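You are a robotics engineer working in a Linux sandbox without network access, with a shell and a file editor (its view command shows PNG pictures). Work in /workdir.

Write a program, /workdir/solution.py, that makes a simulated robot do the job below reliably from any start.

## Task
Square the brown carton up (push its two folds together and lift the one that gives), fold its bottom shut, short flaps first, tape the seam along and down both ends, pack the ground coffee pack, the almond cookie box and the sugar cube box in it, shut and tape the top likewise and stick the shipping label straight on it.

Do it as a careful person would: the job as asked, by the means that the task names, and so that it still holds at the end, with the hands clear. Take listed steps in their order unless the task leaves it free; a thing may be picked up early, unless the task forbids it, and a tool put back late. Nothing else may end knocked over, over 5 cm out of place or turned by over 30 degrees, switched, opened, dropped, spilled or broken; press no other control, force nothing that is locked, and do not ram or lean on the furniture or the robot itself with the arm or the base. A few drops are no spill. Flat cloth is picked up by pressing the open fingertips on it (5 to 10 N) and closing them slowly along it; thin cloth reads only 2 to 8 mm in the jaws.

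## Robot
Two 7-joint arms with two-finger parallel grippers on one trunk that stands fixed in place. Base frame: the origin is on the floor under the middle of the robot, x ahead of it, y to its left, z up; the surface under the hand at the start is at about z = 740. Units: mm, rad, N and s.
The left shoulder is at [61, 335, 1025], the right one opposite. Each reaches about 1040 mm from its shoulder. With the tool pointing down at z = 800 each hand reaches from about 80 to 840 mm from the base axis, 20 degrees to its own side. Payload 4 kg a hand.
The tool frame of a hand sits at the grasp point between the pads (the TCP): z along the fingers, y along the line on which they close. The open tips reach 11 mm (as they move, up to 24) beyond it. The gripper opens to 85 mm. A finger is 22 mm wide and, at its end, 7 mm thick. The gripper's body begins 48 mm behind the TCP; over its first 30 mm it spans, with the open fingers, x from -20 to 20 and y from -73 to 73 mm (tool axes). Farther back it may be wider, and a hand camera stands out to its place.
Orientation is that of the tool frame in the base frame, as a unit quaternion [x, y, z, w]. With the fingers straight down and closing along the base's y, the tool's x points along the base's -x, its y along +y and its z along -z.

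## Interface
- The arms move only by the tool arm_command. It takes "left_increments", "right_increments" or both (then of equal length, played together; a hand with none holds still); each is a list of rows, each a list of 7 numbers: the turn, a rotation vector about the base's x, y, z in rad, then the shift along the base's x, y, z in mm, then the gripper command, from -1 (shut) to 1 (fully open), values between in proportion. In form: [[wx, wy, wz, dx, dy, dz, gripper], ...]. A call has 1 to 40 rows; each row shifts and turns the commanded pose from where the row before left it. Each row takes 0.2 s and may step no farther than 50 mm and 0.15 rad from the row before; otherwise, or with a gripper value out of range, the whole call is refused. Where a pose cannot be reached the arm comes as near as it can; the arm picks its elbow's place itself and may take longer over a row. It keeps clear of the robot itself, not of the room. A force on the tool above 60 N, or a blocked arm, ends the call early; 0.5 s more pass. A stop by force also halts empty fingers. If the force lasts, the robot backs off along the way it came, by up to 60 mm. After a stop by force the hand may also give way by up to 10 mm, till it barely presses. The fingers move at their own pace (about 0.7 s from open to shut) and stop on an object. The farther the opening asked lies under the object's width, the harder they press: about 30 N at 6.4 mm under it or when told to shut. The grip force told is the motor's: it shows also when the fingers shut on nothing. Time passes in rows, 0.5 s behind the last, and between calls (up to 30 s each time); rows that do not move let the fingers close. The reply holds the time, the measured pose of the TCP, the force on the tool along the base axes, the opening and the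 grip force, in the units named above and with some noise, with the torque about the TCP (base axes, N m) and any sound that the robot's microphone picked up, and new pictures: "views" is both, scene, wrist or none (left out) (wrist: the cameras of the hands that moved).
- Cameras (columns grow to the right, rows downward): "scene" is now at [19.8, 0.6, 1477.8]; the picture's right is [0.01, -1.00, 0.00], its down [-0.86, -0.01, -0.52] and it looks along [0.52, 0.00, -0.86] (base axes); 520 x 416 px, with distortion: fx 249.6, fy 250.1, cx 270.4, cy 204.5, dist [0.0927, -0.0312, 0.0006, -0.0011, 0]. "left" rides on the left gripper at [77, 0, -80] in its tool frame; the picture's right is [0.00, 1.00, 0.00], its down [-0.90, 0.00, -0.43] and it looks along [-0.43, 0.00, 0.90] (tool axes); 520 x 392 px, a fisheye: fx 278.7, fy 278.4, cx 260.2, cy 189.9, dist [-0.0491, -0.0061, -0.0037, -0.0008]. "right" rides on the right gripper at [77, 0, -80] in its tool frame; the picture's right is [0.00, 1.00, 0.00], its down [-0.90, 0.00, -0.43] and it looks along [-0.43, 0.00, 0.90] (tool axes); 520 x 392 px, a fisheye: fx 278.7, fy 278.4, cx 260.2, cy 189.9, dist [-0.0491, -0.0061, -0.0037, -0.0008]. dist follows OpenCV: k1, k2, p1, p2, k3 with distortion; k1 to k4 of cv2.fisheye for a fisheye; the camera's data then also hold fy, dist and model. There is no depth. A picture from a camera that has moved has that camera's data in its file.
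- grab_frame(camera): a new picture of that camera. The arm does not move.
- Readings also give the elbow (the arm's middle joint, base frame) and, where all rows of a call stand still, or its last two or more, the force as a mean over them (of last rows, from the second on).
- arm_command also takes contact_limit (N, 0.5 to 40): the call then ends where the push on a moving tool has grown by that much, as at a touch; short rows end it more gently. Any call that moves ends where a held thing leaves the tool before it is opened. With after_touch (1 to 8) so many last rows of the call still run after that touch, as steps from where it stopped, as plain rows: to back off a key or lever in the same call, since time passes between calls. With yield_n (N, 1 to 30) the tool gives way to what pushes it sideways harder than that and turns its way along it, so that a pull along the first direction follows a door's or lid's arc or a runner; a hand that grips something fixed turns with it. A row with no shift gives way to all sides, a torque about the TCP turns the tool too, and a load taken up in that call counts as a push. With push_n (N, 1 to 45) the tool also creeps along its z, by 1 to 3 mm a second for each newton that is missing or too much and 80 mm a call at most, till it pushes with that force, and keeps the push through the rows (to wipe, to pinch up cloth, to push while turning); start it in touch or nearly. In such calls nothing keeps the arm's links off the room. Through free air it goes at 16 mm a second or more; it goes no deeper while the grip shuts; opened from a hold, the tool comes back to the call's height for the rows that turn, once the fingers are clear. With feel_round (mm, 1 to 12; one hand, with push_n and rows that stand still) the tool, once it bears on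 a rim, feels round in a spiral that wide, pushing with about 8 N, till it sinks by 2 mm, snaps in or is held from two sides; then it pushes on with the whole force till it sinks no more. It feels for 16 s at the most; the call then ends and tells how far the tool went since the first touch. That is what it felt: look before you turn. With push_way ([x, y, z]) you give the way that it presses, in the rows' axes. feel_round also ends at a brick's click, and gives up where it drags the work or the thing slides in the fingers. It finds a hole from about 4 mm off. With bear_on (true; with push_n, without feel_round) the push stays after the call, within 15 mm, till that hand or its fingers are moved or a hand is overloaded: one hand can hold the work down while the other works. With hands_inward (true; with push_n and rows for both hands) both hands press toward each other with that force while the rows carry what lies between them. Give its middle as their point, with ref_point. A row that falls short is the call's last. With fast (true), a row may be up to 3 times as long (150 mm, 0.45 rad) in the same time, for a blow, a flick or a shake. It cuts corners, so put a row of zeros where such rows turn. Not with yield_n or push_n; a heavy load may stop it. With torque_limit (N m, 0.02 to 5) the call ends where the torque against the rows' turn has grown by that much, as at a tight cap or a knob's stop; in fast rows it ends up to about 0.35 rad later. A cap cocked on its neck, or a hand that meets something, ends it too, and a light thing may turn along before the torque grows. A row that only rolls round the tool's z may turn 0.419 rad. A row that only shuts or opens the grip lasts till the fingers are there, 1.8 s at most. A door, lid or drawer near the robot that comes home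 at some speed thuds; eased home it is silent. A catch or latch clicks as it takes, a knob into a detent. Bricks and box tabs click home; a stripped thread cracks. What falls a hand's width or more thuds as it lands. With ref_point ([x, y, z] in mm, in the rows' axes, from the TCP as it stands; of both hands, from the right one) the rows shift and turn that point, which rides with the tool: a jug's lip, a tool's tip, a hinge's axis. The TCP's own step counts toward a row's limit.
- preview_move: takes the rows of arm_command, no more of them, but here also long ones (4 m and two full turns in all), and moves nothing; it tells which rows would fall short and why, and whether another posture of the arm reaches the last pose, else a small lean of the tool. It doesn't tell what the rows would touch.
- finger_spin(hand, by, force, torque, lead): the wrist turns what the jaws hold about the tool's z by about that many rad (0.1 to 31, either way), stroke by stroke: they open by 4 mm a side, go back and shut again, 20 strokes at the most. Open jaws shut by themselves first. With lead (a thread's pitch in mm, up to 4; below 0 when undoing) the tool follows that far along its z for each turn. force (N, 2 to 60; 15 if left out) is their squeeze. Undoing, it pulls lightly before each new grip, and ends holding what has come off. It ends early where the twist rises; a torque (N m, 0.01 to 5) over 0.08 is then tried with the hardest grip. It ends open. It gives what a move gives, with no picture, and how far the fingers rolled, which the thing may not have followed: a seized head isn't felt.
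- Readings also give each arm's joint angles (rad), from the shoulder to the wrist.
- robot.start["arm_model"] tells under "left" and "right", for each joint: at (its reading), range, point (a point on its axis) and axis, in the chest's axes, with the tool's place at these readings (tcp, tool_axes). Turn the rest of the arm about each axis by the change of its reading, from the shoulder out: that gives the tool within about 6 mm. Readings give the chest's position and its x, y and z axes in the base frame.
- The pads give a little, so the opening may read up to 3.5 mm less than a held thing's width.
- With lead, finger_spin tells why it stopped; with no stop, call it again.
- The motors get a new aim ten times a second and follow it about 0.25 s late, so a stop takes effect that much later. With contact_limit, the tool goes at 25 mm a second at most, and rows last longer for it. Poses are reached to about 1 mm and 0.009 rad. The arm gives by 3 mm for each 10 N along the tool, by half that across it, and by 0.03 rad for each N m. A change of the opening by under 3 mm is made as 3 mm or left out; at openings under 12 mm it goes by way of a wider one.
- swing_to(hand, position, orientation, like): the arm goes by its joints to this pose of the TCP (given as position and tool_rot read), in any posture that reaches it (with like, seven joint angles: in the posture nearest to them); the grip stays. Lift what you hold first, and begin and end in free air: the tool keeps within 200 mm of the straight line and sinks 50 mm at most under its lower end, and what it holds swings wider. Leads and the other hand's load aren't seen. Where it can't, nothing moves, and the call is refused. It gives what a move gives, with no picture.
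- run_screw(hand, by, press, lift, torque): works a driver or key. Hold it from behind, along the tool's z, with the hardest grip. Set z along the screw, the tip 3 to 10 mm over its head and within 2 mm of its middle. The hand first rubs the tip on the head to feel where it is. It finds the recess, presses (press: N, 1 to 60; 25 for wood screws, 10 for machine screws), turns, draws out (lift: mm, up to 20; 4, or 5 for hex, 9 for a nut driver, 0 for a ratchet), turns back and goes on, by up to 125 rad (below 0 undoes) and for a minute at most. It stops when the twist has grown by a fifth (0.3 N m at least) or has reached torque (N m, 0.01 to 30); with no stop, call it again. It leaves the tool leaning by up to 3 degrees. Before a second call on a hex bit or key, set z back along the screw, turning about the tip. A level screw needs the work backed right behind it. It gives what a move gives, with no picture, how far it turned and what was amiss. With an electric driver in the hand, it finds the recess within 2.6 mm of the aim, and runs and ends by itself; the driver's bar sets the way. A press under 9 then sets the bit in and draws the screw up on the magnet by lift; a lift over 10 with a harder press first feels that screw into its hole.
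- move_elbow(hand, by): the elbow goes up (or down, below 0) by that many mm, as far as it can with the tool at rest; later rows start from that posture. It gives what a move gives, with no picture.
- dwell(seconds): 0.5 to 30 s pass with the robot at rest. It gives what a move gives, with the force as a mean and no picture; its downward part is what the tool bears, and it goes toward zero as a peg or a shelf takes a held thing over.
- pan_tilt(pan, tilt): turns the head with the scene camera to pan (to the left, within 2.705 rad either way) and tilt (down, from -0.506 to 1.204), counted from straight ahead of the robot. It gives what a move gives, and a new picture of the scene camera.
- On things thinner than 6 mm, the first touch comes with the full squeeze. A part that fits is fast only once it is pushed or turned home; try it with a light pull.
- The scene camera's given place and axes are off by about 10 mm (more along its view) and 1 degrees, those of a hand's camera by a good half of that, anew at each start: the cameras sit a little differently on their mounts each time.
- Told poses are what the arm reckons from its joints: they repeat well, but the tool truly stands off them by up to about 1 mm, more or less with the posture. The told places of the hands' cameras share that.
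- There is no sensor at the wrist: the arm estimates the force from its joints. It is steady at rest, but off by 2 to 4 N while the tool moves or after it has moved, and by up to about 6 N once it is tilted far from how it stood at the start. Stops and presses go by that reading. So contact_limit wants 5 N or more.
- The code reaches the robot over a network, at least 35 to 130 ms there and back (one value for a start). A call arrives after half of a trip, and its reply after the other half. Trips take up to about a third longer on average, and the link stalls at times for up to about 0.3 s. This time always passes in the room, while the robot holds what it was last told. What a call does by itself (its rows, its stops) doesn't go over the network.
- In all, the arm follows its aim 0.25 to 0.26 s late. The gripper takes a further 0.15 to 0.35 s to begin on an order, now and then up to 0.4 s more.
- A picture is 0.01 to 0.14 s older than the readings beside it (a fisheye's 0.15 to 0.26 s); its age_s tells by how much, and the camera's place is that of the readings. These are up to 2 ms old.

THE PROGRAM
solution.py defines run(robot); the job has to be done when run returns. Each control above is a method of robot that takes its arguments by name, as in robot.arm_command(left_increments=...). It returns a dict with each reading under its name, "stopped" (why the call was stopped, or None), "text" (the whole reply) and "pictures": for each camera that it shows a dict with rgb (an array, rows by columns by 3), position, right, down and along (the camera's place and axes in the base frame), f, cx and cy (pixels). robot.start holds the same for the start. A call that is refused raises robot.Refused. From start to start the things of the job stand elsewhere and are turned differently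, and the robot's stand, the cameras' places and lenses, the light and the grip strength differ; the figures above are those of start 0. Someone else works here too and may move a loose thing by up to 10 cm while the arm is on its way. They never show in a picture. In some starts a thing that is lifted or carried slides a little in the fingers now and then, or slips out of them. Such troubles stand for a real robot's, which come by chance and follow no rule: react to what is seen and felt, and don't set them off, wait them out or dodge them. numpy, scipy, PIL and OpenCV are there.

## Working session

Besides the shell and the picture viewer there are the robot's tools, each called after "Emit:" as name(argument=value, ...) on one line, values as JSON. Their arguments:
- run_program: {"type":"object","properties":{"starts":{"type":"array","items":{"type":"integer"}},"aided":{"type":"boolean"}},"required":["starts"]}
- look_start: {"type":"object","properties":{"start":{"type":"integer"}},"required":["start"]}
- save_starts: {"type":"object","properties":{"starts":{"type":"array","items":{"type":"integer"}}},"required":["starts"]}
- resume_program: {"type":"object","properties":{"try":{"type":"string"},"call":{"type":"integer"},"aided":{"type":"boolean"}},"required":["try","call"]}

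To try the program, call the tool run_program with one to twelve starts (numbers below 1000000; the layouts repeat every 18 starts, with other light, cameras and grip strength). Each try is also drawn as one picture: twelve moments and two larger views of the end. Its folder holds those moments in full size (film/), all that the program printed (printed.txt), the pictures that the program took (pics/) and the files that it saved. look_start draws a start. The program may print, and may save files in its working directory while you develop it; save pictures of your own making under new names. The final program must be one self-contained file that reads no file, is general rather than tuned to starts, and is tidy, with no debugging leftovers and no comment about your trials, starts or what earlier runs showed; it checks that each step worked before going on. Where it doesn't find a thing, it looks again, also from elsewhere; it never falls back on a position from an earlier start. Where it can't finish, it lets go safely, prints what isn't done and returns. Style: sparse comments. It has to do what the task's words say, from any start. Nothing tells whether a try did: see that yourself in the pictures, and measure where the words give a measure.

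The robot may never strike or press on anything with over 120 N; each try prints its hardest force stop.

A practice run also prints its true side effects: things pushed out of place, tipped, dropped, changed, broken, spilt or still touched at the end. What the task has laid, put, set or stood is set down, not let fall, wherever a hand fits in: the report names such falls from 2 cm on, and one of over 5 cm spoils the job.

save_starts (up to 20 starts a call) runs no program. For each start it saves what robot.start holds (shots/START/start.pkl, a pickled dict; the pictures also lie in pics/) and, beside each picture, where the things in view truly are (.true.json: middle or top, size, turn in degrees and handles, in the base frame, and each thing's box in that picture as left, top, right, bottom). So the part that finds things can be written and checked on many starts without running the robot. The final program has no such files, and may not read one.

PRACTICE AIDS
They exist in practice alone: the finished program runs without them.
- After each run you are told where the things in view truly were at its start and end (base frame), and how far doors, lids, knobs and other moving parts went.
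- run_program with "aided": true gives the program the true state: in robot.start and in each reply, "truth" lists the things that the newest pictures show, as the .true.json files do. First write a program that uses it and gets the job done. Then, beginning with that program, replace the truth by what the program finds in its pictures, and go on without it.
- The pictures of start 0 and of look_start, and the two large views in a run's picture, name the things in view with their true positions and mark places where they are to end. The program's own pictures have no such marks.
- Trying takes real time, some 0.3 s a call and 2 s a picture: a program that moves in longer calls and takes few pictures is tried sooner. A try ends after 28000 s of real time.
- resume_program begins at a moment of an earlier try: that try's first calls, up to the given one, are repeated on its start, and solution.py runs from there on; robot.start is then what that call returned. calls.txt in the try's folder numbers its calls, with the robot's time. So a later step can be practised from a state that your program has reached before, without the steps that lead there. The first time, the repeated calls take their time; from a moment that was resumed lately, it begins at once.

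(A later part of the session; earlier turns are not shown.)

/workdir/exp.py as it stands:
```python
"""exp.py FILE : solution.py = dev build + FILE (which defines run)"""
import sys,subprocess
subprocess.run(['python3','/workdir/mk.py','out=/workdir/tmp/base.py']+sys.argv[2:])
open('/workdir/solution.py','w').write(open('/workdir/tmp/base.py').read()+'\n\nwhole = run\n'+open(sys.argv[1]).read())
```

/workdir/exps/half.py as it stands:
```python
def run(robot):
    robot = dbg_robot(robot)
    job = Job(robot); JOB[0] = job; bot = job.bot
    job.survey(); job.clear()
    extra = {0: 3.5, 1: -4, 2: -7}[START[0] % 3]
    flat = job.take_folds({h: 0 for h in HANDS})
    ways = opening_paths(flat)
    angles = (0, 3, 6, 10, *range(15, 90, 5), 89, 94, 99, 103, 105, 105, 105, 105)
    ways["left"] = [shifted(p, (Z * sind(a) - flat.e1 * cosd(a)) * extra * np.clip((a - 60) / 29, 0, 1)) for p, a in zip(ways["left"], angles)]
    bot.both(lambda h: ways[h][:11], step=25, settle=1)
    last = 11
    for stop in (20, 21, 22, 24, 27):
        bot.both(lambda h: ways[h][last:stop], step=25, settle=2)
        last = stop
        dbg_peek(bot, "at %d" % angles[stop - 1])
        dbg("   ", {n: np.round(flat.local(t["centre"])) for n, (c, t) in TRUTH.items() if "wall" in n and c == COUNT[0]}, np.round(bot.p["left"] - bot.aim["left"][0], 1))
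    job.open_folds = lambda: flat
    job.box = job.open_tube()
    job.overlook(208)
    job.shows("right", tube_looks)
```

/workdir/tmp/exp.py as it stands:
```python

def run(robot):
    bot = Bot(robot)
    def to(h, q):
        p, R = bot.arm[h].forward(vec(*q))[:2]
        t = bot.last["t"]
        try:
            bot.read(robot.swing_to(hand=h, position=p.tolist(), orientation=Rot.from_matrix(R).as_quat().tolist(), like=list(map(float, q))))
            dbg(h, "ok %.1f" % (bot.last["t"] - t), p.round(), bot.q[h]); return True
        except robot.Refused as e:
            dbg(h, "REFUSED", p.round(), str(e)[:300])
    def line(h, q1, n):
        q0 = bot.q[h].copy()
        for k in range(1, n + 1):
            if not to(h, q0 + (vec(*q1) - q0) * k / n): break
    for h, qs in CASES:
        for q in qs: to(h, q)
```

```bash
cd /workdir; for s in 0 1 2; do echo "--- $s"; grep -v "^        q" runs/051_start$s/log.txt | sed -n '/take_folds.*touch/,$p' | grep -v "^\[" | sed -E 's/ (bb|bt|fb|ft|lb|lt|rb|rt)=-?[0-9]+//g; s/array//g' | cut -c1-190; done
```

```text
--- 0
#37 take_folds:1576 t=83 |l 337,-48,764 F0,2,-0 w50 |r 340,-416,765 F0,-2,1 w50 STOP row 5 (left hand): touch
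#38  t=86 |l 338,-47,903 F-2,10,6 w50 |r 339,-361,765 F2,-10,-3 w50
#39  t=89 |l 337,-74,959 F-2,2,6 w50 |r 338,-260,764 F1,-4,-3 w50
   T at 89 c=339,-93,843 yaw=-92.0 tilt=88 bw=85 lw=95 rw=95
    {'back wall': ([ 77.,  -1., 120.]), 'left wall': ([  2.,   0., 213.]), 'right wall': ([ 8.,  0., 10.])} [-0.1 -0.9  3.6]
#41  t=90 |l 337,-90,960 F-0,2,3 w50 |r 338,-262,764 F-1,-1,-3 w50
   T at 94 c=340,-101,843 yaw=88.0 tilt=93 bw=80 lw=100 rw=100
    {'back wall': ([ 85.,  -2., 119.]), 'left wall': ([ 19.,   0., 213.]), 'right wall': ([8., 0., 9.])} [-0.2 -0.1  2.7]
#43  t=92 |l 338,-108,958 F-0,1,3 w50 |r 338,-270,766 F0,0,-1 w50
   T at 99 c=340,-110,843 yaw=89.0 tilt=98 bw=82 lw=98 rw=98
    {'back wall': ([ 95.,  -0., 102.]), 'left wall': ([ 38.,   1., 203.]), 'right wall': ([8., 1., 2.])} [ 0.3 -0.3  2.2]
#45  t=93 |l 338,-129,955 F-1,1,2 w50 |r 337,-301,765 F-1,-0,-2 w50
   T at 105 c=340,-120,841 yaw=89.0 tilt=104 bw=76 lw=104 rw=104
    {'back wall': ([105.,  -0., 100.]), 'left wall': ([ 58.,   1., 199.]), 'right wall': ([8., 1., 2.])} [ 0.4 -0.1  1.1]
#47  t=97 |l 338,-129,955 F-1,1,3 w50 |r 337,-387,990 F-0,0,0 w50
   T at 105 c=340,-120,841 yaw=89.0 tilt=104 bw=76 lw=104 rw=104
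    {'back wall': ([105.,  -1., 100.]), 'left wall': ([ 58.,   0., 199.]), 'right wall': ([8., 1., 2.])} [ 0.1 -0.1  0.9]
   T open c=340,-120,841 yaw=89.0 tilt=104 bw=76 lw=104 rw=104
#50 open_tube:1603 t=99 |l 338,-129,955 F-1,0,3 w50 |r 337,-178,970 F1,-1,-3 w50
#51 open_tube:1604 t=101 |l 338,-129,954 F-0,1,0 w50 |r 337,-215,950 F-0,-0,-0 w50
   T taken c=339,-139,836 yaw=89.0 tilt=115 bw=65 lw=115
#53 open_tube:1606 t=103 |l 338,-69,984 F0,-1,-2 w50 |r 337,-253,923 F-2,-2,3 w50
   T bent c=339,-158,823 yaw=89.0 tilt=129 bw=51 lw=129
#56 open_tube:1609 t=120 |l 338,-69,984 F-0,-1,-2 w50 |r 337,-134,1012 F1,0,-1 w50
   T free c=341,-81,842 yaw=-91.0 tilt=82 bw=98 lw=82 rw=82
   posture right 0.13 -> 0.04 [-0.02 -0.18 -0.6   1.86  0.01  1.26 -0.58]
#58  t=124 |l 430,106,1000 F-1,0,-1 w85 |r 303,-164,1090 F-1,2,-0 w85
   mount right [-3.13  4.    2.08  0.    0.    0.07] [0.02 0.07]
   carton q 0.94 moved 0.4 10.2 -1.4 [0.] ERR -1.4 -0.8 -0.0
   T seen c=341,-81,842 yaw=-91.0 tilt=82 bw=98 lw=82 rw=82
--- 1
#38 take_folds:1576 t=93 |l 542,-79,764 F0,0,1 w50 |r 546,-446,766 F1,1,-1 w50 STOP row 5 (left hand): touch
#39  t=96 |l 541,-78,903 F0,7,5 w51 |r 546,-392,765 F1,-9,-1 w50
#40  t=100 |l 540,-105,958 F-1,2,14 w52 |r 546,-296,764 F1,-9,-0 w50
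   T at 89 c=543,-126,843 yaw=-90.0 tilt=87 bw=86 lw=94 rw=94
    {'back wall': ([ 80.,   1., 120.]), 'left wall': ([  3.,   2., 213.]), 'right wall': ([15.,  1., 10.])} [-1.  -1.5  9.7]
#42  t=101 |l 540,-121,959 F-0,2,12 w52 |r 545,-296,764 F2,-4,-1 w50
   T at 94 c=543,-134,843 yaw=90.0 tilt=91 bw=82 lw=98 rw=98
    {'back wall': ([ 88.,   0., 120.]), 'left wall': ([ 19.,   0., 214.]), 'right wall': ([15.,  0., 10.])} [-1.1 -1.3  9.3]
#44  t=102 |l 540,-139,958 F-0,1,12 w52 |r 544,-301,764 F-0,-0,-0 w50
   T at 99 c=543,-143,843 yaw=90.0 tilt=96 bw=81 lw=99 rw=99
    {'back wall': ([ 98.,   0., 109.]), 'left wall': ([ 37.,   0., 207.]), 'right wall': ([15.,  0.,  5.])} [-1.2 -2.1  8.8]
#46  t=104 |l 540,-159,955 F0,0,11 w51 |r 544,-331,764 F1,0,1 w50
   T at 105 c=543,-154,842 yaw=90.0 tilt=102 bw=78 lw=102 rw=102
    {'back wall': ([108.,   0., 101.]), 'left wall': ([ 58.,   1., 201.]), 'right wall': ([15.,  1.,  2.])} [-1.6 -2.   8.4]
#48  t=108 |l 540,-159,955 F0,0,11 w51 |r 545,-417,990 F1,1,1 w50
   T at 105 c=543,-154,842 yaw=90.0 tilt=102 bw=78 lw=102 rw=102
    {'back wall': ([108.,   0., 101.]), 'left wall': ([ 58.,   1., 201.]), 'right wall': ([15.,  1.,  2.])} [-1.7 -2.1  8.4]
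   T open c=543,-154,842 yaw=90.0 tilt=102 bw=78 lw=102 rw=102
#51 open_tube:1603 t=110 |l 540,-159,955 F0,0,11 w51 |r 543,-208,970 F1,1,2 w50
#52 open_tube:1604 t=112 |l 541,-157,946 F0,-1,0 w50 |r 542,-223,959 F-0,0,2 w50 STOP row 5 (left hand): the held thing left the tool; the commanded pose is now the measured one
#53 open_tube:1604 t=114 |l 541,-157,946 F0,-1,1 w50 |r 543,-246,950 F-0,-0,4 w50
   T taken c=544,-173,836 yaw=90.0 tilt=114 bw=66 lw=114 rw=114
#55 open_tube:1606 t=116 |l 540,-97,976 F0,-1,0 w50 |r 544,-284,923 F0,-1,5 w50
   T bent c=545,-189,822 yaw=90.0 tilt=129 bw=51 lw=129
#58 open_tube:1609 t=133 |l 540,-97,976 F1,-1,0 w50 |r 543,-165,1012 F1,0,1 w50
   T free c=544,-113,842 yaw=-90.0 tilt=83 bw=97 lw=83 rw=83
#60  t=136 |l 430,76,1001 F1,-1,0 w85 |r 508,-194,1090 F1,-0,1 w85
   mount right [ 2.51  3.49 -3.79  0.    0.    0.3 ] [0.12 0.11]
   carton q 0.93 moved 3.1 8.8 -0.8 [-0.] ERR 0.7 -0.4 -0.6
   T seen c=544,-113,842 yaw=-90.0 tilt=83 bw=97 lw=83 rw=83
--- 2
#39 take_folds:1576 t=90 |l 481,110,764 F1,2,1 w50 |r 412,-254,765 F1,-2,-2 w50 STOP row 5 (left hand): touch
#40  t=93 |l 483,111,903 F-0,9,7 w51 |r 422,-199,765 F1,-11,-3 w51
#41  t=97 |l 477,82,958 F-2,4,23 w52 |r 443,-105,765 F-2,-16,-1 w49
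   T at 89 c=477,59,843 yaw=-103.0 tilt=88 bw=85 lw=95 rw=95
    {'back wall': ([ 81.,   1., 121.]), 'left wall': ([  6.,   3., 214.]), 'right wall': ([14.,  2., 10.])} [ 0.1 -2.2 12.7]
#43  t=98 |l 473,65,958 F-2,1,21 w51 |r 442,-105,765 F1,-8,-2 w49
   T at 94 c=475,51,843 yaw=77.0 tilt=93 bw=79 lw=101 rw=101
    {'back wall': ([ 90.,  -1., 122.]), 'left wall': ([ 24.,   1., 214.]), 'right wall': ([13.,  2., 11.])} [-1.  -3.1 11.8]
#45  t=100 |l 469,48,957 F-2,0,19 w51 |r 438,-110,766 F0,-3,-2 w51
   T at 99 c=473,42,843 yaw=77.0 tilt=98 bw=78 lw=102 rw=102
    {'back wall': ([100.,  -1., 111.]), 'left wall': ([ 42.,   1., 208.]), 'right wall': ([14.,  2.,  6.])} [-1.5 -3.7 10.9]
#47  t=101 |l 467,32,944 F0,-1,6 w49 |r 433,-140,765 F0,-1,-1 w51 STOP row 4 (left hand): the held thing left the tool; the commanded pose is now the measured one
#48  t=103 |l 467,33,943 F0,0,-0 w49 |r 433,-142,766 F-0,-1,-2 w50
   T at 105 c=467,17,850 yaw=79.0 tilt=94 bw=88 lw=92 rw=92
    {'back wall': ([126.,   2., 103.]), 'left wall': ([ 61.,   2., 208.]), 'right wall': ([46.,  2.,  5.])} [ 0.1  0.4 -0.3]
#50  t=106 |l 467,33,943 F0,0,-1 w49 |r 416,-225,990 F-0,-2,-1 w50
   T at 105 c=458,-27,838 yaw=-101.0 tilt=67 bw=114 lw=66 rw=66
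    {'back wall': ([170.,   2.,  96.]), 'left wall': ([ 59.,   3., 191.]), 'right wall': ([138.,   2.,   3.])} [ 0.2  0.4 -0.5]
   T open c=458,-27,838 yaw=-101.0 tilt=67 bw=114 lw=66 rw=66
#53 open_tube:1603 t=109 |l 467,32,943 F-0,-1,-0 w49 |r 456,-20,971 F0,-0,-1 w50
#54 open_tube:1604 t=111 |l 467,32,943 F-0,-1,-0 w49 |r 449,-56,950 F-1,0,-0 w50
   T taken c=469,28,757 yaw=-101.0 tilt=9 bw=136 lw=44
#56 open_tube:1606 t=113 |l 478,91,973 F-1,-1,-1 w49 |r 442,-92,922 F0,-1,-1 w50
   T bent c=469,28,757 yaw=-101.0 tilt=9 bw=136 lw=44
#59 open_tube:1609 t=129 |l 478,91,973 F-1,-1,-1 w49 |r 464,23,1012 F-0,-1,-2 w50
   T free c=469,28,757 yaw=-101.0 tilt=9 bw=136 lw=44
#61  t=133 |l 431,265,1000 F-1,-0,1 w85 |r 424,1,1090 F1,-1,-1 w85
   mount right [5.35 6.53 3.19 0.   0.   0.22] [0.08 0.08]
   carton q 0.65 moved 45.6 -58.3 -0.6 [-1.] ERR -92.8 29.4 -0.6
   T seen c=469,28,757 yaw=-101.0 tilt=9 bw=136 lw=44
```

```bash
cd /workdir; sed -i 's/{0: 3.5, 1: -4, 2: -7}/{0: 9, 1: 6, 2: 12}/; s/(a - 60) \/ 29/(a - 70) \/ 19/; s/^    job.open_folds = lambda: flat/    return/' exps/half.py; python3 exp.py exps/half.py
```

```text
2116 lines
```

Emit:
run_program(starts=[0,1,2], aided=true)

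```text
start 0: the program ran to its end; ended at 96 s after 48 calls; force stops 0; side effects: coffee carton is still touched; picture: runs/052_start0/film.png
truly, at the start (base frame, mm): brown carton middle [360.0, -152.0, 742.0], turned -106.0 degrees; ground coffee pack middle [356.0, 32.0, 760.0], turned 5.0 degrees; brown carton inside top [317.0, -140.0, 813.0], turned -106.0 degrees; almond cookie box middle [275.0, 252.0, 759.0], turned -153.0 degrees; sugar cube box middle [463.0, 172.0, 755.0], turned 114.0 degrees; shipping label middle [531.0, 30.0, 815.0], turned -93.0 degrees; brown carton front top flap middle [442.0, -177.0, 742.0], turned to 0.0 degrees (shut 90.0, open 0.0); brown carton left top flap middle [447.0, -147.0, 748.0], turned to 0.0 degrees (shut 90.0, open 0.0); brown carton back top flap middle [403.0, -311.0, 751.0], turned to 0.0 degrees (shut 90.0, open 0.0); carton leaflet middle [785.0, -183.0, 873.0], turned -91.0 degrees; red tape gun middle [456.0, -470.0, 769.0], turned 5.0 degrees; brown carton left wall middle [368.0, -124.0, 748.0], turned to 2.0 degrees (shut 90.0, open 0.0); brown carton back wall middle [320.0, -287.0, 751.0], turned to 178.0 degrees (shut 90.0, open 0.0); label feeder middle [561.0, 29.0, 777.0], turned -93.0 degrees; brown carton left bottom flap middle [289.0, -100.0, 748.0], turned to 0.0 degrees (shut 90.0, open 0.0); brown carton front bottom flap middle [277.0, -128.0, 742.0], turned to 0.0 degrees (shut 90.0, open 0.0)
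truly, at the end (base frame, mm): brown carton middle [339.0, -138.0, 843.0], turned 89.0 degrees; ground coffee pack middle [356.0, 32.0, 760.0], turned 5.0 degrees; almond cookie box middle [275.0, 252.0, 759.0], turned -153.0 degrees; sugar cube box middle [463.0, 172.0, 755.0], turned 114.0 degrees; shipping label middle [531.0, 30.0, 815.0], turned -93.0 degrees; brown carton left wall middle [338.0, -218.0, 945.0], turned to 94.6 degrees (shut 90.0, open 0.0); brown carton left top flap middle [420.0, -219.0, 945.0], turned to 0.0 degrees (shut 90.0, open 0.0); brown carton left bottom flap middle [255.0, -217.0, 945.0], turned to 0.0 degrees (shut 90.0, open 0.0); brown carton front top flap middle [425.0, -139.0, 843.0], turned to 0.1 degrees (shut 90.0, open 0.0); brown carton front bottom flap middle [252.0, -137.0, 843.0], turned to 0.0 degrees (shut 90.0, open 0.0); brown carton back wall middle [337.0, -282.0, 843.0], turned to 85.4 degrees (shut 90.0, open 0.0); brown carton back bottom flap middle [250.0, -281.0, 843.0], turned to 0.0 degrees (shut 90.0, open 0.0); brown carton back top flap middle [423.0, -283.0, 843.0], turned to 0.0 degrees (shut 90.0, open 0.0); brown carton right wall middle [338.0, -202.0, 742.0], turned to 94.6 degrees (shut 90.0, open 0.0); brown carton right bottom flap middle [255.0, -201.0, 742.0], turned to 0.3 degrees (shut 90.0, open 0.0); red tape gun middle [456.0, -470.0, 769.0], turned 5.0 degrees
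truly, parts that move: brown carton front top flap turns from 90 (shut) to 0 (open) degrees: 0 at the start, 0 to 0.1 on the way, 0.1 at the end; brown carton left top flap turns from 90 (shut) to 0 (open) degrees: 0 at the start, 0 to 0 on the way, 0 at the end; brown carton back top flap turns from 90 (shut) to 0 (open) degrees: 0 at the start, 0 to 0 on the way, 0 at the end; brown carton left wall turns from 90 (shut) to 0 (open) degrees: 2 at the start, 2 to 101.8 on the way, 94.6 at the end; brown carton back wall turns from 90 (shut) to 0 (open) degrees: 178 at the start, 78.2 to 178 on the way, 85.4 at the end; brown carton left bottom flap turns from 90 (shut) to 0 (open) degrees: 0 at the start, 0 to 0 on the way, 0 at the end; brown carton front bottom flap turns from 90 (shut) to 0 (open) degrees: 0 at the start, 0 to 0 on the way, 0 at the end; brown carton back bottom flap turns from 90 (shut) to 0 (open) degrees: 0 at the start, 0 to 0 on the way, 0 at the end

start 1: the program ran to its end; ended at 105 s after 49 calls; force stops 0; side effects: coffee carton is still touched; picture: runs/052_start1/film.png
truly, at the start (base frame, mm): brown carton middle [518.0, -214.0, 742.0], turned -31.0 degrees; ground coffee pack middle [307.0, -26.0, 760.0], turned -1.0 degrees; brown carton inside top [495.0, -252.0, 813.0], turned -31.0 degrees; almond cookie box middle [290.0, 109.0, 759.0], turned -11.0 degrees; sugar cube box middle [431.0, 22.0, 755.0], turned -124.0 degrees; shipping label middle [582.0, 26.0, 815.0], turned -85.0 degrees; red tape gun middle [425.0, -581.0, 769.0], turned 6.0 degrees; label feeder middle [612.0, 29.0, 777.0], turned -85.0 degrees; brown carton back bottom flap middle [593.0, -361.0, 751.0], turned to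 0.0 degrees (shut 90.0, open 0.0); brown carton front bottom flap middle [473.0, -288.0, 742.0], turned to 0.0 degrees (shut 90.0, open 0.0); brown carton back wall middle [638.0, -287.0, 751.0], turned to 178.0 degrees (shut 90.0, open 0.0); brown carton left bottom flap middle [450.0, -269.0, 748.0], turned to 0.0 degrees (shut 90.0, open 0.0); brown carton left top flap middle [535.0, -128.0, 748.0], turned to 0.0 degrees (shut 90.0, open 0.0); red napkin middle [602.0, 271.0, 748.0], its own corners [[572.0, 398.0, 741.0], [641.0, 216.0, 754.0], [619.0, 318.0, 755.0], [730.0, 265.0, 749.0]], 36% lying open; brown carton front top flap middle [563.0, -141.0, 742.0], turned to 0.0 degrees (shut 90.0, open 0.0); brown carton left wall middle [492.0, -199.0, 748.0], turned to 2.0 degrees (shut 90.0, open 0.0)
truly, at the end (base frame, mm): brown carton middle [541.0, -161.0, 843.0], turned 92.0 degrees; ground coffee pack middle [307.0, -26.0, 760.0], turned -1.0 degrees; brown carton inside top [498.0, -234.0, 832.0], turned 92.0 degrees; almond cookie box middle [290.0, 109.0, 759.0], turned -11.0 degrees; sugar cube box middle [431.0, 22.0, 755.0], turned -124.0 degrees; shipping label middle [582.0, 26.0, 815.0], turned -85.0 degrees; brown carton left wall middle [543.0, -248.0, 943.0], turned to 98.6 degrees (shut 90.0, open 0.0); brown carton left bottom flap middle [461.0, -251.0, 943.0], turned to 0.0 degrees (shut 90.0, open 0.0); brown carton left top flap middle [626.0, -246.0, 943.0], turned to 0.1 degrees (shut 90.0, open 0.0); brown carton front bottom flap middle [454.0, -164.0, 843.0], turned to 0.1 degrees (shut 90.0, open 0.0); brown carton front top flap middle [627.0, -159.0, 843.0], turned to 0.1 degrees (shut 90.0, open 0.0); brown carton back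 wall middle [545.0, -305.0, 842.0], turned to 81.4 degrees (shut 90.0, open 0.0); brown carton back bottom flap middle [459.0, -307.0, 842.0], turned to 0.1 degrees (shut 90.0, open 0.0); brown carton back top flap middle [631.0, -302.0, 842.0], turned to 0.0 degrees (shut 90.0, open 0.0); brown carton right wall middle [542.0, -218.0, 742.0], turned to 98.6 degrees (shut 90.0, open 0.0); brown carton right bottom flap middle [460.0, -221.0, 742.0], turned to 0.1 degrees (shut 90.0, open 0.0)
truly, parts that move: brown carton back bottom flap turns from 90 (shut) to 0 (open) degrees: 0 at the start, 0 to 0.1 on the way, 0.1 at the end; brown carton front bottom flap turns from 90 (shut) to 0 (open) degrees: 0 at the start, 0 to 0.1 on the way, 0.1 at the end; brown carton back wall turns from 90 (shut) to 0 (open) degrees: 178 at the start, 78.3 to 178 on the way, 81.4 at the end; brown carton left bottom flap turns from 90 (shut) to 0 (open) degrees: 0 at the start, 0 to 0 on the way, 0 at the end; brown carton left top flap turns from 90 (shut) to 0 (open) degrees: 0 at the start, 0 to 0.1 on the way, 0.1 at the end; brown carton front top flap turns from 90 (shut) to 0 (open) degrees: 0 at the start, 0 to 0.1 on the way, 0.1 at the end; brown carton left wall turns from 90 (shut) to 0 (open) degrees: 2 at the start, 2 to 101.7 on the way, 98.6 at the end; brown carton back top flap turns from 90 (shut) to 0 (open) degrees: 0 at the start, 0 to 0 on the way, 0 at the end

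start 2: the program ran to its end; ended at 101 s after 50 calls; force stops 0; side effects: coffee carton right is still touched; coffee carton back is still touched; coffee carton left is still touched; picture: runs/052_start2/film.png
truly, at the start (base frame, mm): brown carton middle [356.0, -51.0, 742.0], turned -92.0 degrees; ground coffee pack middle [312.0, 165.0, 760.0], turned 90.0 degrees; brown carton inside top [311.0, -50.0, 813.0], turned -92.0 degrees; almond cookie box middle [316.0, 297.0, 759.0], turned -21.0 degrees; sugar cube box middle [431.0, 173.0, 755.0], turned -70.0 degrees; shipping label middle [552.0, 194.0, 815.0], turned -81.0 degrees; carton leaflet middle [702.0, -136.0, 873.0], turned -93.0 degrees; red napkin middle [552.0, 421.0, 748.0], its own corners [[522.0, 548.0, 741.0], [591.0, 366.0, 754.0], [569.0, 468.0, 755.0], [680.0, 415.0, 749.0]], 36% lying open; brown carton back top flap middle [437.0, -194.0, 751.0], turned to 0.0 degrees (shut 90.0, open 0.0); brown carton front top flap middle [442.0, -54.0, 742.0], turned to 0.0 degrees (shut 90.0, open 0.0); brown carton left top flap middle [439.0, -24.0, 748.0], turned to 0.0 degrees (shut 90.0, open 0.0); label feeder middle [582.0, 199.0, 777.0], turned -81.0 degrees; brown carton back wall middle [351.0, -191.0, 751.0], turned to 178.0 degrees (shut 90.0, open 0.0); brown carton left wall middle [357.0, -21.0, 748.0], turned to 2.0 degrees (shut 90.0, open 0.0); red tape gun middle [378.0, -360.0, 769.0], turned 0.0 degrees; brown carton back bottom flap middle [265.0, -188.0, 751.0], turned to 0.0 degrees (shut 90.0, open 0.0)
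truly, at the end (base frame, mm): brown carton middle [408.0, -79.0, 897.0], turned -90.0 degrees; ground coffee pack middle [312.0, 165.0, 760.0], turned 90.0 degrees; almond cookie box middle [316.0, 297.0, 759.0], turned -21.0 degrees; sugar cube box middle [431.0, 173.0, 755.0], turned -70.0 degrees; shipping label middle [552.0, 194.0, 815.0], turned -81.0 degrees; brown carton left wall middle [407.0, -12.0, 1016.0], turned to 103.5 degrees (shut 90.0, open 0.0); brown carton right wall middle [408.0, -188.0, 915.0], turned to 103.5 degrees (shut 90.0, open 0.0); brown carton left bottom flap middle [325.0, -12.0, 1015.0], turned to 0.0 degrees (shut 90.0, open 0.0); brown carton left top flap middle [489.0, -12.0, 1017.0], turned to -0.0 degrees (shut 90.0, open 0.0); brown carton back wall middle [407.0, -121.0, 1034.0], turned to 76.5 degrees (shut 90.0, open 0.0); brown carton right top flap middle [491.0, -187.0, 915.0], turned to 1.2 degrees (shut 90.0, open 0.0); brown carton right bottom flap middle [326.0, -188.0, 914.0], turned to 0.0 degrees (shut 90.0, open 0.0); brown carton back top flap middle [493.0, -121.0, 1035.0], turned to -0.0 degrees (shut 90.0, open 0.0); brown carton back bottom flap middle [321.0, -121.0, 1033.0], turned to -0.0 degrees (shut 90.0, open 0.0); brown carton front bottom flap middle [322.0, -79.0, 896.0], turned to 0.1 degrees (shut 90.0, open 0.0); brown carton front top flap middle [494.0, -79.0, 897.0], turned to 0.1 degrees (shut 90.0, open 0.0)
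truly, parts that move: brown carton back top flap turns from 90 (shut) to 0 (open) degrees: 0 at the start, 0 to 0 on the way, -0 at the end; brown carton front top flap turns from 90 (shut) to 0 (open) degrees: 0 at the start, 0 to 0.1 on the way, 0.1 at the end; brown carton left top flap turns from 90 (shut) to 0 (open) degrees: 0 at the start, 0 to 0 on the way, -0 at the end; brown carton back wall turns from 90 (shut) to 0 (open) degrees: 178 at the start, 76.5 to 178 on the way, 76.5 at the end; brown carton left wall turns from 90 (shut) to 0 (open) degrees: 2 at the start, 2 to 103.5 on the way, 103.5 at the end; brown carton back bottom flap turns from 90 (shut) to 0 (open) degrees: 0 at the start, 0 to 0 on the way, -0 at the end; brown carton left bottom flap turns from 90 (shut) to 0 (open) degrees: 0 at the start, 0 to 0 on the way, 0 at the end; brown carton front bottom flap turns from 90 (shut) to 0 (open) degrees: 0 at the start, 0 to 0.1 on the way, 0.1 at the end
```

```bash
cd /workdir; for s in 0 1 2; do echo "--- $s"; grep -v "^        q" runs/052_start$s/log.txt | sed -n '/take_folds.*touch/,$p' | grep -v "^\[" | sed -E 's/ (bb|bt|fb|ft|lb|lt|rb|rt)=-?[0-9]+//g; s/array//g' | cut -c1-190; done
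```

```text
--- 0
#37 take_folds:1576 t=82 |l 344,-48,764 F1,2,-1 w50 |r 330,-416,766 F-2,-3,0 w50 STOP row 5 (right hand): touch
#38  t=85 |l 347,-47,903 F1,11,5 w50 |r 334,-361,765 F-3,-13,-1 w50
#39  t=88 |l 344,-72,961 F-0,1,-0 w50 |r 337,-259,765 F-2,-1,-4 w50
   T at 89 c=342,-91,844 yaw=-75.0 tilt=88 bw=85 lw=95 rw=95
    {'back wall': ([ 75.,   0., 121.]), 'left wall': ([  0.,  -2., 214.]), 'right wall': ([ 7.,  1., 11.])} [ 0.3  0.3 -0.2]
#41  t=89 |l 344,-90,962 F0,2,0 w50 |r 337,-262,765 F-2,-0,-5 w50
   T at 94 c=342,-101,845 yaw=73.0 tilt=92 bw=81 lw=99 rw=99
    {'back wall': ([ 85.,   0., 121.]), 'left wall': ([ 18.,  -1., 215.]), 'right wall': ([10.,  1., 11.])} [ 0.3  0.9 -0.4]
#43  t=90 |l 343,-108,962 F1,2,-0 w50 |r 337,-270,765 F-2,-1,-4 w50
   T at 99 c=341,-115,845 yaw=80.0 tilt=95 bw=78 lw=102 rw=102
    {'back wall': ([ 98.,  -0., 121.]), 'left wall': ([ 36.,  -1., 214.]), 'right wall': ([19.,  1., 11.])} [0.2 0.7 0.1]
#45  t=92 |l 342,-130,960 F-0,0,3 w50 |r 336,-301,764 F-0,-0,0 w50
   T at 105 c=339,-138,843 yaw=89.0 tilt=95 bw=85 lw=95 rw=95
    {'back wall': ([123.,   1., 103.]), 'left wall': ([ 59.,  -1., 205.]), 'right wall': ([43., -1.,  2.])} [-0.2 -0.1  0.8]
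#47  t=95 |l 342,-130,960 F0,0,2 w50 |r 333,-386,990 F2,0,-1 w50
   T at 105 c=339,-138,843 yaw=89.0 tilt=95 bw=85 lw=95 rw=95
    {'back wall': ([123.,   1., 103.]), 'left wall': ([ 59.,  -1., 205.]), 'right wall': ([43., -1.,  2.])} [-0.2  0.2  0.8]
--- 1
#38 take_folds:1576 t=91 |l 540,-79,764 F1,1,1 w50 |r 549,-446,766 F-0,0,0 w50 STOP row 5 (left hand): touch
#39  t=94 |l 540,-78,903 F0,7,3 w50 |r 548,-392,764 F0,-8,-2 w50
#40  t=97 |l 539,-104,960 F0,2,2 w50 |r 544,-289,764 F1,-2,-0 w50
   T at 89 c=540,-123,843 yaw=-89.0 tilt=89 bw=85 lw=95 rw=95
    {'back wall': ([ 76.,  -1., 120.]), 'left wall': ([  2.,  -1., 213.]), 'right wall': ([ 8., -1., 10.])} [-1.6 -0.7  1.5]
#42  t=98 |l 540,-121,960 F0,1,2 w50 |r 545,-293,764 F0,-1,-1 w50
   T at 94 c=541,-133,843 yaw=88.0 tilt=92 bw=81 lw=99 rw=99
    {'back wall': ([ 86.,  -1., 120.]), 'left wall': ([ 19.,  -1., 213.]), 'right wall': ([11., -1., 10.])} [-1.  -0.   0.7]
#44  t=100 |l 540,-138,959 F0,1,3 w50 |r 544,-301,764 F1,-1,-1 w50
   T at 99 c=540,-146,843 yaw=90.0 tilt=95 bw=78 lw=102 rw=102
    {'back wall': ([ 99.,  -1., 119.]), 'left wall': ([ 36.,  -2., 213.]), 'right wall': ([20., -1., 10.])} [-1.   0.   0.6]
#46  t=101 |l 541,-160,958 F-0,2,4 w50 |r 545,-332,764 F1,-0,1 w50
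   T at 105 c=541,-161,843 yaw=92.0 tilt=99 bw=81 lw=99 rw=99
    {'back wall': ([116.,  -1., 102.]), 'left wall': ([ 59.,  -1., 203.]), 'right wall': ([29., -1.,  2.])} [-1.  -1.   2.2]
#48  t=105 |l 541,-160,958 F-0,2,4 w50 |r 548,-417,989 F0,1,1 w50
   T at 105 c=541,-161,843 yaw=92.0 tilt=99 bw=81 lw=99 rw=99
    {'back wall': ([116.,  -1., 102.]), 'left wall': ([ 59.,  -1., 203.]), 'right wall': ([29., -1.,  2.])} [-1.  -0.8  2.2]
--- 2
#39 take_folds:1576 t=88 |l 407,110,764 F-1,2,1 w50 |r 411,-259,766 F1,-4,-2 w50 STOP row 5 (left hand): touch
#40  t=91 |l 407,112,902 F-2,10,7 w51 |r 410,-204,765 F1,-13,-3 w51
#41  t=93 |l 407,85,964 F1,0,0 w50 |r 407,-101,764 F0,-3,-4 w50
   T at 89 c=408,65,847 yaw=-114.0 tilt=89 bw=86 lw=94 rw=94
    {'back wall': ([ 77.,  -2., 121.]), 'left wall': ([  3.,   0., 216.]), 'right wall': ([ 8., -2., 13.])} [-0.   0.1 -0. ]
#43  t=95 |l 407,68,965 F-1,1,1 w50 |r 407,-105,764 F-1,-2,-4 w50
   T at 94 c=407,54,849 yaw=103.0 tilt=93 bw=82 lw=98 rw=98
    {'back wall': ([ 88.,  -2., 121.]), 'left wall': ([ 21.,   0., 216.]), 'right wall': ([12., -2., 13.])} [-0.3  0.4  0. ]
#45  t=96 |l 407,49,964 F-0,0,1 w50 |r 407,-113,764 F-0,-2,-4 w50
   T at 99 c=408,41,848 yaw=97.0 tilt=96 bw=79 lw=101 rw=101
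    {'back wall': ([101.,  -1., 121.]), 'left wall': ([ 39.,   1., 216.]), 'right wall': ([20., -2., 13.])} [ 0.2  0.  -0.5]
#47  t=97 |l 407,28,962 F0,1,1 w50 |r 407,-143,764 F0,-0,-3 w50
   T at 105 c=407,15,845 yaw=103.0 tilt=93 bw=80 lw=100 rw=100
    {'back wall': ([127.,  -1., 121.]), 'left wall': ([ 61.,  -0., 215.]), 'right wall': ([50., -2., 11.])} [-0.2  0.3 -0. ]
#49  t=100 |l 407,28,962 F0,2,0 w50 |r 408,-229,990 F0,-2,-3 w50
   T at 105 c=408,-79,897 yaw=-90.0 tilt=30 bw=76 lw=104 rw=104
    {'back wall': ([120.,  -1., 294.]), 'left wall': ([ 11.,  -1., 276.]), 'right wall': ([187.,  -1., 175.])} [-0.1  0.7 -0.2]
```

```bash
cd /workdir; sed -n 330,580p src/70_job.py
```

```text
            bot.jaws("right", 55)
        raise Trouble("the tape gun can't be taken")

    def lower_gun(self):
        """Lowers the gun onto its place; if its nose hangs, it turns level in the fingers as it lands."""
        bot, gun = self.bot, self.gun
        home, self.places["tape gun"] = self.gun_home.moved(0.3 * gun.droop, 0), self.gun_home

        def grip(z):
            return home.at(*gun.p[:2], max(29 + gun.p[2], 27) + z), home.R @ FORWARD, 0
        hang = 205 * sind(max(gun.droop, 0))
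        bot.travel({"right": [grip(250), grip(0)]}, carrying=True)
        bot.go("right", grip(hang + 20), carrying=True)
        bot.go("right", grip(0), step=10, settle=1)
        bot.jaws("right", 55)
        bot.shift("right", Z * 110, settle=1)

    def return_gun(self):
        """Brings the gun back to where it was taken from, also from where it has fallen."""
        for _ in range(4):
            with contextlib.suppress(Slipped):
                if self.gun and self.bot.width["right"] > 10:
                    self.lower_gun()
            self.gun = None
            self.refind("tape gun", ["right"])
            place, home = self.places["tape gun"], self.gun_home or self.places["tape gun"]
            if norm(place.c - home.c) < 30 and abs(wrap(place.yaw - home.yaw)) < 15:
                self.gun_home = None
                return
            self.fetch_gun()
        raise Trouble("the tape gun can't be put back")

    def roll(self, *marks, **how):
        """Moves the gun's roller through marks (along, height, lean); gives how far it is held off the last, along the carton's axes."""
        self.bot.go("right", *(self.gun.slewed(self.gun.pose(self.box, *m)) for m in marks), carrying=True, strict=False, **how)
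        dbg_roller(self.bot, self.gun, self.box, marks[-1])
        return self.box.local(self.gun.roller(self.bot.p["right"], self.bot.R["right"])) - (marks[-1][0], 0, marks[-1][1])

    def lay(self, *marks, step):
        """Rolls through the marks; tells whether tape was heard to come off the roll."""
        since = len(self.bot.heard)
        self.roll(*marks, step=step, settle=2)
        return "rip" in self.bot.heard[since:]

    def bear(self, along, z, lean, least, most):
        """Moves the roller against an end wall till the arm gives by least and the tape is heard to stick, or by most; gives its mark and offset."""
        out, shut, since = math.copysign(1, along), self.bot.width["right"], len(self.bot.heard)
        for _ in range(16):
            off = self.roll((along, z, lean), step=4, settle=2)
            if out * off[0] > (least if "rip" in self.bot.heard[since:] else most) or self.bot.width["right"] > shut + 1.5:
                return along, off
            along -= out * (1.5 if out * off[0] > 2 else 3)
        raise Trouble("the tape gun doesn't meet the carton")

    def tail(self, along, start, end, lean, *give):
        """Lays tape on an end wall from one height to another; gives the roller's last mark and where it touches."""
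        out = math.copysign(1, along)
        for firmer in (1.5, 3, 4.5):
            mark, off = self.bear(along, start, lean, *give)
            last = (mark - out * firmer, end - np.clip(off[2], -9, 4), lean)
            if self.lay(last, step=5):
                return last, mark + off[0]
            dbg("   NO RIP")
            along = mark + off[0] + out * 3
            self.roll((along, *last[1:]), (along, start, lean), step=8)
        raise Trouble("the tape doesn't stick to the carton's end")

    def tape_far_end(self, top):
        """Sticks the tape to the far wall and rolls it up onto the top; gives the roller's height there."""
        self.bot.travel({"right": self.gun.course(self.box, top, FAR_LEAN)}, carrying=True)
        self.roll((142, top + 20, FAR_LEAN), (132, top - TAIL, FAR_LEAN), step=30, settle=2)
        self.gun = self.eyes.gun() or self.gun
        (far, _, _), touch = self.tail(118, top - TAIL, top - 3, FAR_LEAN, 4.5, 9)
        self.box, far = self.box.moved(touch - ROLLER_END, 0), far - touch + ROLLER_END
        over = top + (6 if top > RIM_DOWN else 3)
        self.roll((far, top, FAR_LEAN), (far - 2, over - 2, FAR_LEAN), (far - 6, over, FAR_LEAN), (80, over, FAR_LEAN), step=4, settle=2)
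        return over + np.clip(self.roll((78, over, FAR_LEAN), settle=1)[2] - 4.5, -4, 4)

    def tape_near_end(self, top, over):
        """Rolls the tape round the edge and down the near wall, and tilts the gun till its blade cuts; tells whether it stayed whole till then."""
        sag = self.roll((-105, over, NEAR_LEAN), (-113, over - 1, NEAR_LEAN), (-118, top - 2, NEAR_LEAN), (-118, top - 6, NEAR_LEAN), step=3, settle=2)[2]
        (near, z, _), _ = self.tail(-114, top - 9 - np.clip(sag, -6, 3), top - TAIL, NEAR_LEAN, 2.2, 3.5)
        whole = "snap" not in self.bot.heard
        for push, lean in ((0, -47), (0, -42), (0, -38), (1, -35), (3, -32), (3, -50), (5, -40), (7, -30)):
            self.roll((near + push, z, lean), step=6, settle=2)
            if self.bot.heard.rfind("snap") > self.bot.heard.rfind("rip"):
                return whole
        raise Trouble("the tape isn't cut")

    def lay_strip(self, rim):
        """Tapes the seam from the far wall to the near one, while the left hand holds the carton; tells whether the tape ran through."""
        bot, top, pressing = self.bot, rim + 4, self.bot.pose("left")
        self.fetch_gun()
        if norm(bot.p["left"] - pressing[0]) > 30:
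            return False
        if norm(bot.pose("left")[0] - pressing[0]) > 0.5:
            bot.go("left", pressing, step=6, settle=2)
        bot.heard = ""
        over = self.tape_far_end(top)
        self.roll((76, over, FAR_LEAN))
        box, side = self.box, side_pose(self.box, rim)
        around = (side[0] + box.e2 * 40 - box.e1 * 60 + Z * 60, tool(-Z - box.e2 * 0.5, -box.e1 - box.e2), 85)
        bot.play({"left": [shifted(bot.pose("left"), Z * 27), around, shifted(side, Z * 15)], "right": [bot.pose("right")]}, carrying="right")
        bot.go("left", shifted(side, -Z * 19), step=10, settle=2)
        dbg_peek(bot, "side", "left")
        self.gun = self.eyes.gun() or self.gun
        along = self.lay((0, over, FAR_LEAN), (-96, over - 1.5, NEAR_LEAN), step=8)
        whole = self.tape_near_end(top, over - 1.5) and along
        self.roll((-135, top - TAIL, -38), step=8)
        dbg_peek(bot, "cut")
        self.roll((-135, top - 30, -30, -120), (-80, top + 20, -25, -170), step=30)
        bot.go("left", shifted(side, Z * 30 + box.e2 * 30), shifted(side, Z * 100 + box.e2 * 80))
        return whole

    def tape(self, rim):
        """Lays a strip of tape; if it isn't whole, the flaps are pressed shut again for another one."""
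        for _ in range(3):
            try:
                whole = self.lay_strip(rim)
            except Trouble as trouble:
                print("The taping was broken off: %s." % trouble)
                dbg_fail(self, trouble)
                whole = False
            self.return_gun()
            dbg_inspect(self, rim)
            if whole and self.taped(rim + 4):
                return
            self.hold_seam(rim)
        raise Trouble("the seam isn't taped")

    def drag(self, name, room):
        bot, size = self.bot, GOODS[name]
        choice = dragging(bot.arm, room, self.depth, self.places[name], size)
        if not choice:
            raise Trouble("the %s is out of reach" % name)
        h, R, d = choice
        dbg("   drag", name, h, d)

        def over(z):
            return drag_pose(R, self.places[name], size, z)
        self.park(OTHER[h])
        bot.travel({h: [over(110), over(0), shifted(over(0), d), shifted(over(110), d)]}, 990, settle=1)
        if self.refind(name, [h]):
            bot.go(h, over(15), step=30)
            if bot.go(h, over(-8), step=4, touch=5):
                bot.go(h, shifted(bot.pose(h), -Z * 3), shifted(bot.pose(h), d - Z * 3), step=8, settle=1)
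                self.places[name] = Place(*(self.places[name].c + d)[:2], self.places[name].yaw)
            bot.go(h, over(15), over(110), settle=1)
            self.refind(name, [h])

    def pick(self, name, then=()):
        """Takes one of the goods with a hand that also reaches the poses in then, and tells which; one that lies badly is dragged first."""
        bot, size = self.bot, GOODS[name]

        def grasp(z):
            return grasp_pose(self.places[name], size, z)
        for _ in range(8):
            room = Room({**self.others(name), **({"open carton": self.box} if self.box else {})})
            choice = grasping(bot.arm, room, self.places[name], size, then)
            if not choice:
                self.drag(name, room)
                continue
            h, self.places[name] = choice
            self.park(OTHER[h])
            bot.travel({h: [grasp(85), grasp(0), grasp(200)]}, 990, settle=1)
            if not self.refind(name, [h]):
                continue
            bot.go(h, grasp(35))
            if not bot.go(h, grasp(0), step=8, touch=10) and abs(bot.jaws(h, size[1] - 8) + 1.5 - size[1]) < 5:
                self.loaded = (h,)
                bot.go(h, (*grasp(215)[:2], bot.grip[h]), step=35, settle=1, carrying=True)
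                return h
            bot.jaws(h, size[1] + 18)
        raise Trouble("the %s can't be taken" % name)

    def put_down(self, h, name, pose, height):
        """Brings one of the goods from that height over the pose down to it, till it touches, and lets go."""
        bot, down = self.bot, (*pose[:2], self.bot.grip[h])
        bot.travel({h: [shifted(down, Z * height), down]}, 965, settle=1, carrying=True)
        if bot.width[h] < GOODS[name][1] - 6:
            raise Slipped("the %s slipped out" % name)
        slid, hang = self.eyes.slip(h, name) or (0 * Z, 15)
        down = shifted(down, -down[1] @ slid)
        bot.go(h, shifted(down, Z * height), shifted(down, Z * (20 + hang)), step=20, carrying=True)
        bot.go(h, shifted(down, -Z * 8), step=4, touch=6)
        dbg_peek(bot, "stowed", h)
        bot.jaws(h, GOODS[name][1] + 12)
        self.loaded = ()
        bot.shift(h, Z * height, step=30, settle=1)

    def stow(self, name, along, level):
        for _ in range(6):
            try:
                pose = stow_pose(self.box, GOODS[name], along, level)
                h = self.pick(name, [shifted(pose, Z * (200 - level))])
                self.put_down(h, name, pose, 200 - level)
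            except Slipped:
                self.withdraw()
                self.overlook(RIM_UP + 70)
                h = "right"
            self.box = self.eyes.carton(h, self.box, *open_shape(RIM_UP, 0, SPLAY * 2 / 3)) or self.box
            if self.eyes.packed(h, name, self.box):
                del self.places[name]
                return
            self.peer(name)
        raise Trouble("the %s doesn't get into the carton" % name)

    def pack(self):
        coffee, cookies, sugar = GOODS
        self.stow(coffee, 36, FLOOR)
        self.stow(cookies, -36, FLOOR)
        self.stow(sugar, 31, FLOOR + GOODS[coffee][2])
        self.see_open(RIM_UP, SPLAY * 2 / 3)

    def take_label(self, goal, top):
        """Takes the label by its free end with the left hand."""
        bot = self.bot
        for _ in range(4):
            self.peer("label")
            self.park("right")
            label = self.places["label"]
            way = label_path(label, self.box)
            bot.travel({"left": way}, 960)
            bot.go("left", way[1], settle=1)
            if norm((self.eyes.find("label", label, ["left"]) or label).c - label.c) < 22:
                break
            bot.go("left", way[0])
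        else:
            raise Trouble("the label can't be taken")
        beside, on, _ = label_poses(label, goal, top)
        bot.go("left", beside, step=25)
        bot.go("left", on, step=10, settle=1)
        bot.jaws("left", 0, 5)
        bot.shift("left", Z * 20, step=7)
        bot.go("left", (*shifted(dipped(on, 125, 27), -label.e1 * 20)[:2], 0), step=30, settle=1)

    def aim_label(self, goal, top):
        """Shows the label to the right hand's camera, and gives the left hand's pose that holds it straight, just over the goal."""
        bot, inward = self.bot, goal.moved(0, -20)
        lay = label_poses(self.places["label"], goal, top)[2]
        self.park("right")
        bot.travel({"left": [dipped(lay, 80, 20), shifted(lay, Z * 30), lay, shifted(lay, -goal.e1 * 40)]}, 930, step=35)
        bot.go("left", shifted(lay, Z * 30 + inward.c - goal.c), step=25, strict=False)
        bot.travel({"right": [overlook_pose(inward, top + 20)]}, 1000, settle=1)
        held = self.eyes.label(inward, top + 32)
        if not held:
            return None
        turn = rot(Z, goal.yaw - held.yaw)
        return goal.c + turn @ (bot.p["left"] - held.c) * (1, 1, 0) + Z * (lay[0][2] - TABLE), turn @ lay[1], 0

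    def stick_label(self, lay, goal, top):
```

```bash
cd /workdir; cat src/30_shapes.py; grep -h "aside" runs/04[3-8]*/log.txt | awk '{$1=$1};1' | sort | uniq | head -30
```

```text
def block(a0, a1, b0, b1, z0, z1):
    return vec(*itertools.product((a0, a1), (b0, b1), (z0, z1)))


def drum(a, b, r, z0, z1, n=16):
    return vec(*[(a + r * cosd(t), b + r * sind(t), z) for t in np.arange(n) * 360 / n for z in (z0, z1)])


GOODS = {"ground coffee pack": (115, 58, 40), "almond cookie box": (110, 52, 38), "sugar cube box": (85, 55, 30)}
BULK = {
    "flat carton": [block(-100, 241, -121, 121, 0, 10)],
    "tape gun": [drum(33, 10, 56, 0, 58, 8), block(60, 154, -63, -15, 0, 58), block(-153, -20, -29, -5, 0, 50)],
    "label": [block(-25, 86, -60, 60, 0, 77), block(-51, 0, -30, 30, 70, 77)],
    "leaflet": [np.vstack([block(0, 193, -210, 210, 0, 25), block(180, 193, -210, 210, 0, 265)])],
    "open carton": [np.vstack([block(-104, 104, -74, 74, 0, 178), block(-104, 104, -128, 128, 150, 165)])],
    **{name: [block(-a / 2, a / 2, -b / 2, b / 2, 0, c)] for name, (a, b, c) in GOODS.items()},
}


def middle(name, place):
    return place.at(70 * (name == "flat carton"), 0)


def outline(a0, a1, b0, b1, z, spacing=25):
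    a, b = (np.linspace(lo, hi, int((hi - lo) / spacing) + 2) for lo, hi in ((a0, a1), (b0, b1)))
    return vec(*[(i, j, z) for i in a for j in (b0, b1)], *[(i, j, z) for j in b[1:-1] for i in (a0, a1)])


def filled(a0, a1, b0, b1, z, spacing=25):
    a, b = (np.linspace(lo, hi, int((hi - lo) / spacing) + 2) for lo, hi in ((a0, a1), (b0, b1)))
    return vec(*itertools.product(a, b, [z]))


def footprint(size, z=12):
    return filled(-size[0] / 2, size[0] / 2, -size[1] / 2, size[1] / 2, z)


def hand_points(pose):
    """Points on the hand's hull: fingers, knuckles, camera and wrist."""
    p, R, opening = pose
    w = opening / 2
    cuts = ((0, -11, 11, w + 7), (30, -11, 11, w + 12), (35, -20, 20, w + 17), (60, -20, 20, min(73, w + 40)), (95, -20, 20, min(73, w + 61)),
            (105, -58, 97, 22), (145, -58, 97, 22), (145, -45, 45, 45), (215, -45, 45, 45), (285, -45, 45, 45))
    points = np.vstack([outline(x0, x1, -y, y, tip(opening) - back, 45) for back, x0, x1, y in cuts])
    return p + points @ R.T


class Room:
    """The things on the table, as obstacles."""

    def __init__(self, places):
        self.planes = [ConvexHull(place.put(part)).equations for name, place in places.items() for part in BULK[name]]

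    def gap(self, points):
        """The least distance of each set of points (the last but one axis) from the things."""
        return np.min([(points @ e[:, :3].T + e[:, 3]).max(-1).min(-1) for e in self.planes], 0)


def ground(places):
    """A function for how deep points lie within the part of the table that the things show to be there."""
    feet = [place.put(block(-60, 200, -50, 50, 0, 0) if name == "flat carton" else np.vstack(BULK[name])) for name, place in places.items()]
    e = ConvexHull(np.vstack(feet)[:, :2]).equations
    return lambda points: -(points[..., :2] @ e[:, :2].T + e[:, 2]).max(-1)
aside almond cookie box left [460. 140. 740.] 0.0
aside almond cookie box left [480. 140. 740.] 0.0
aside ground coffee pack left [440. 120. 740.] -70.0
aside ground coffee pack left [560. 100. 740.] -70.0
aside sugar cube box left [380. -20. 740.] -70.0
aside sugar cube box left [380. 0. 740.] -70.0
aside sugar cube box left [540. 180. 740.] -70.0
aside sugar cube box left [540. 40. 740.] 0.0
aside sugar cube box left [580. 40. 740.] 0.0
```

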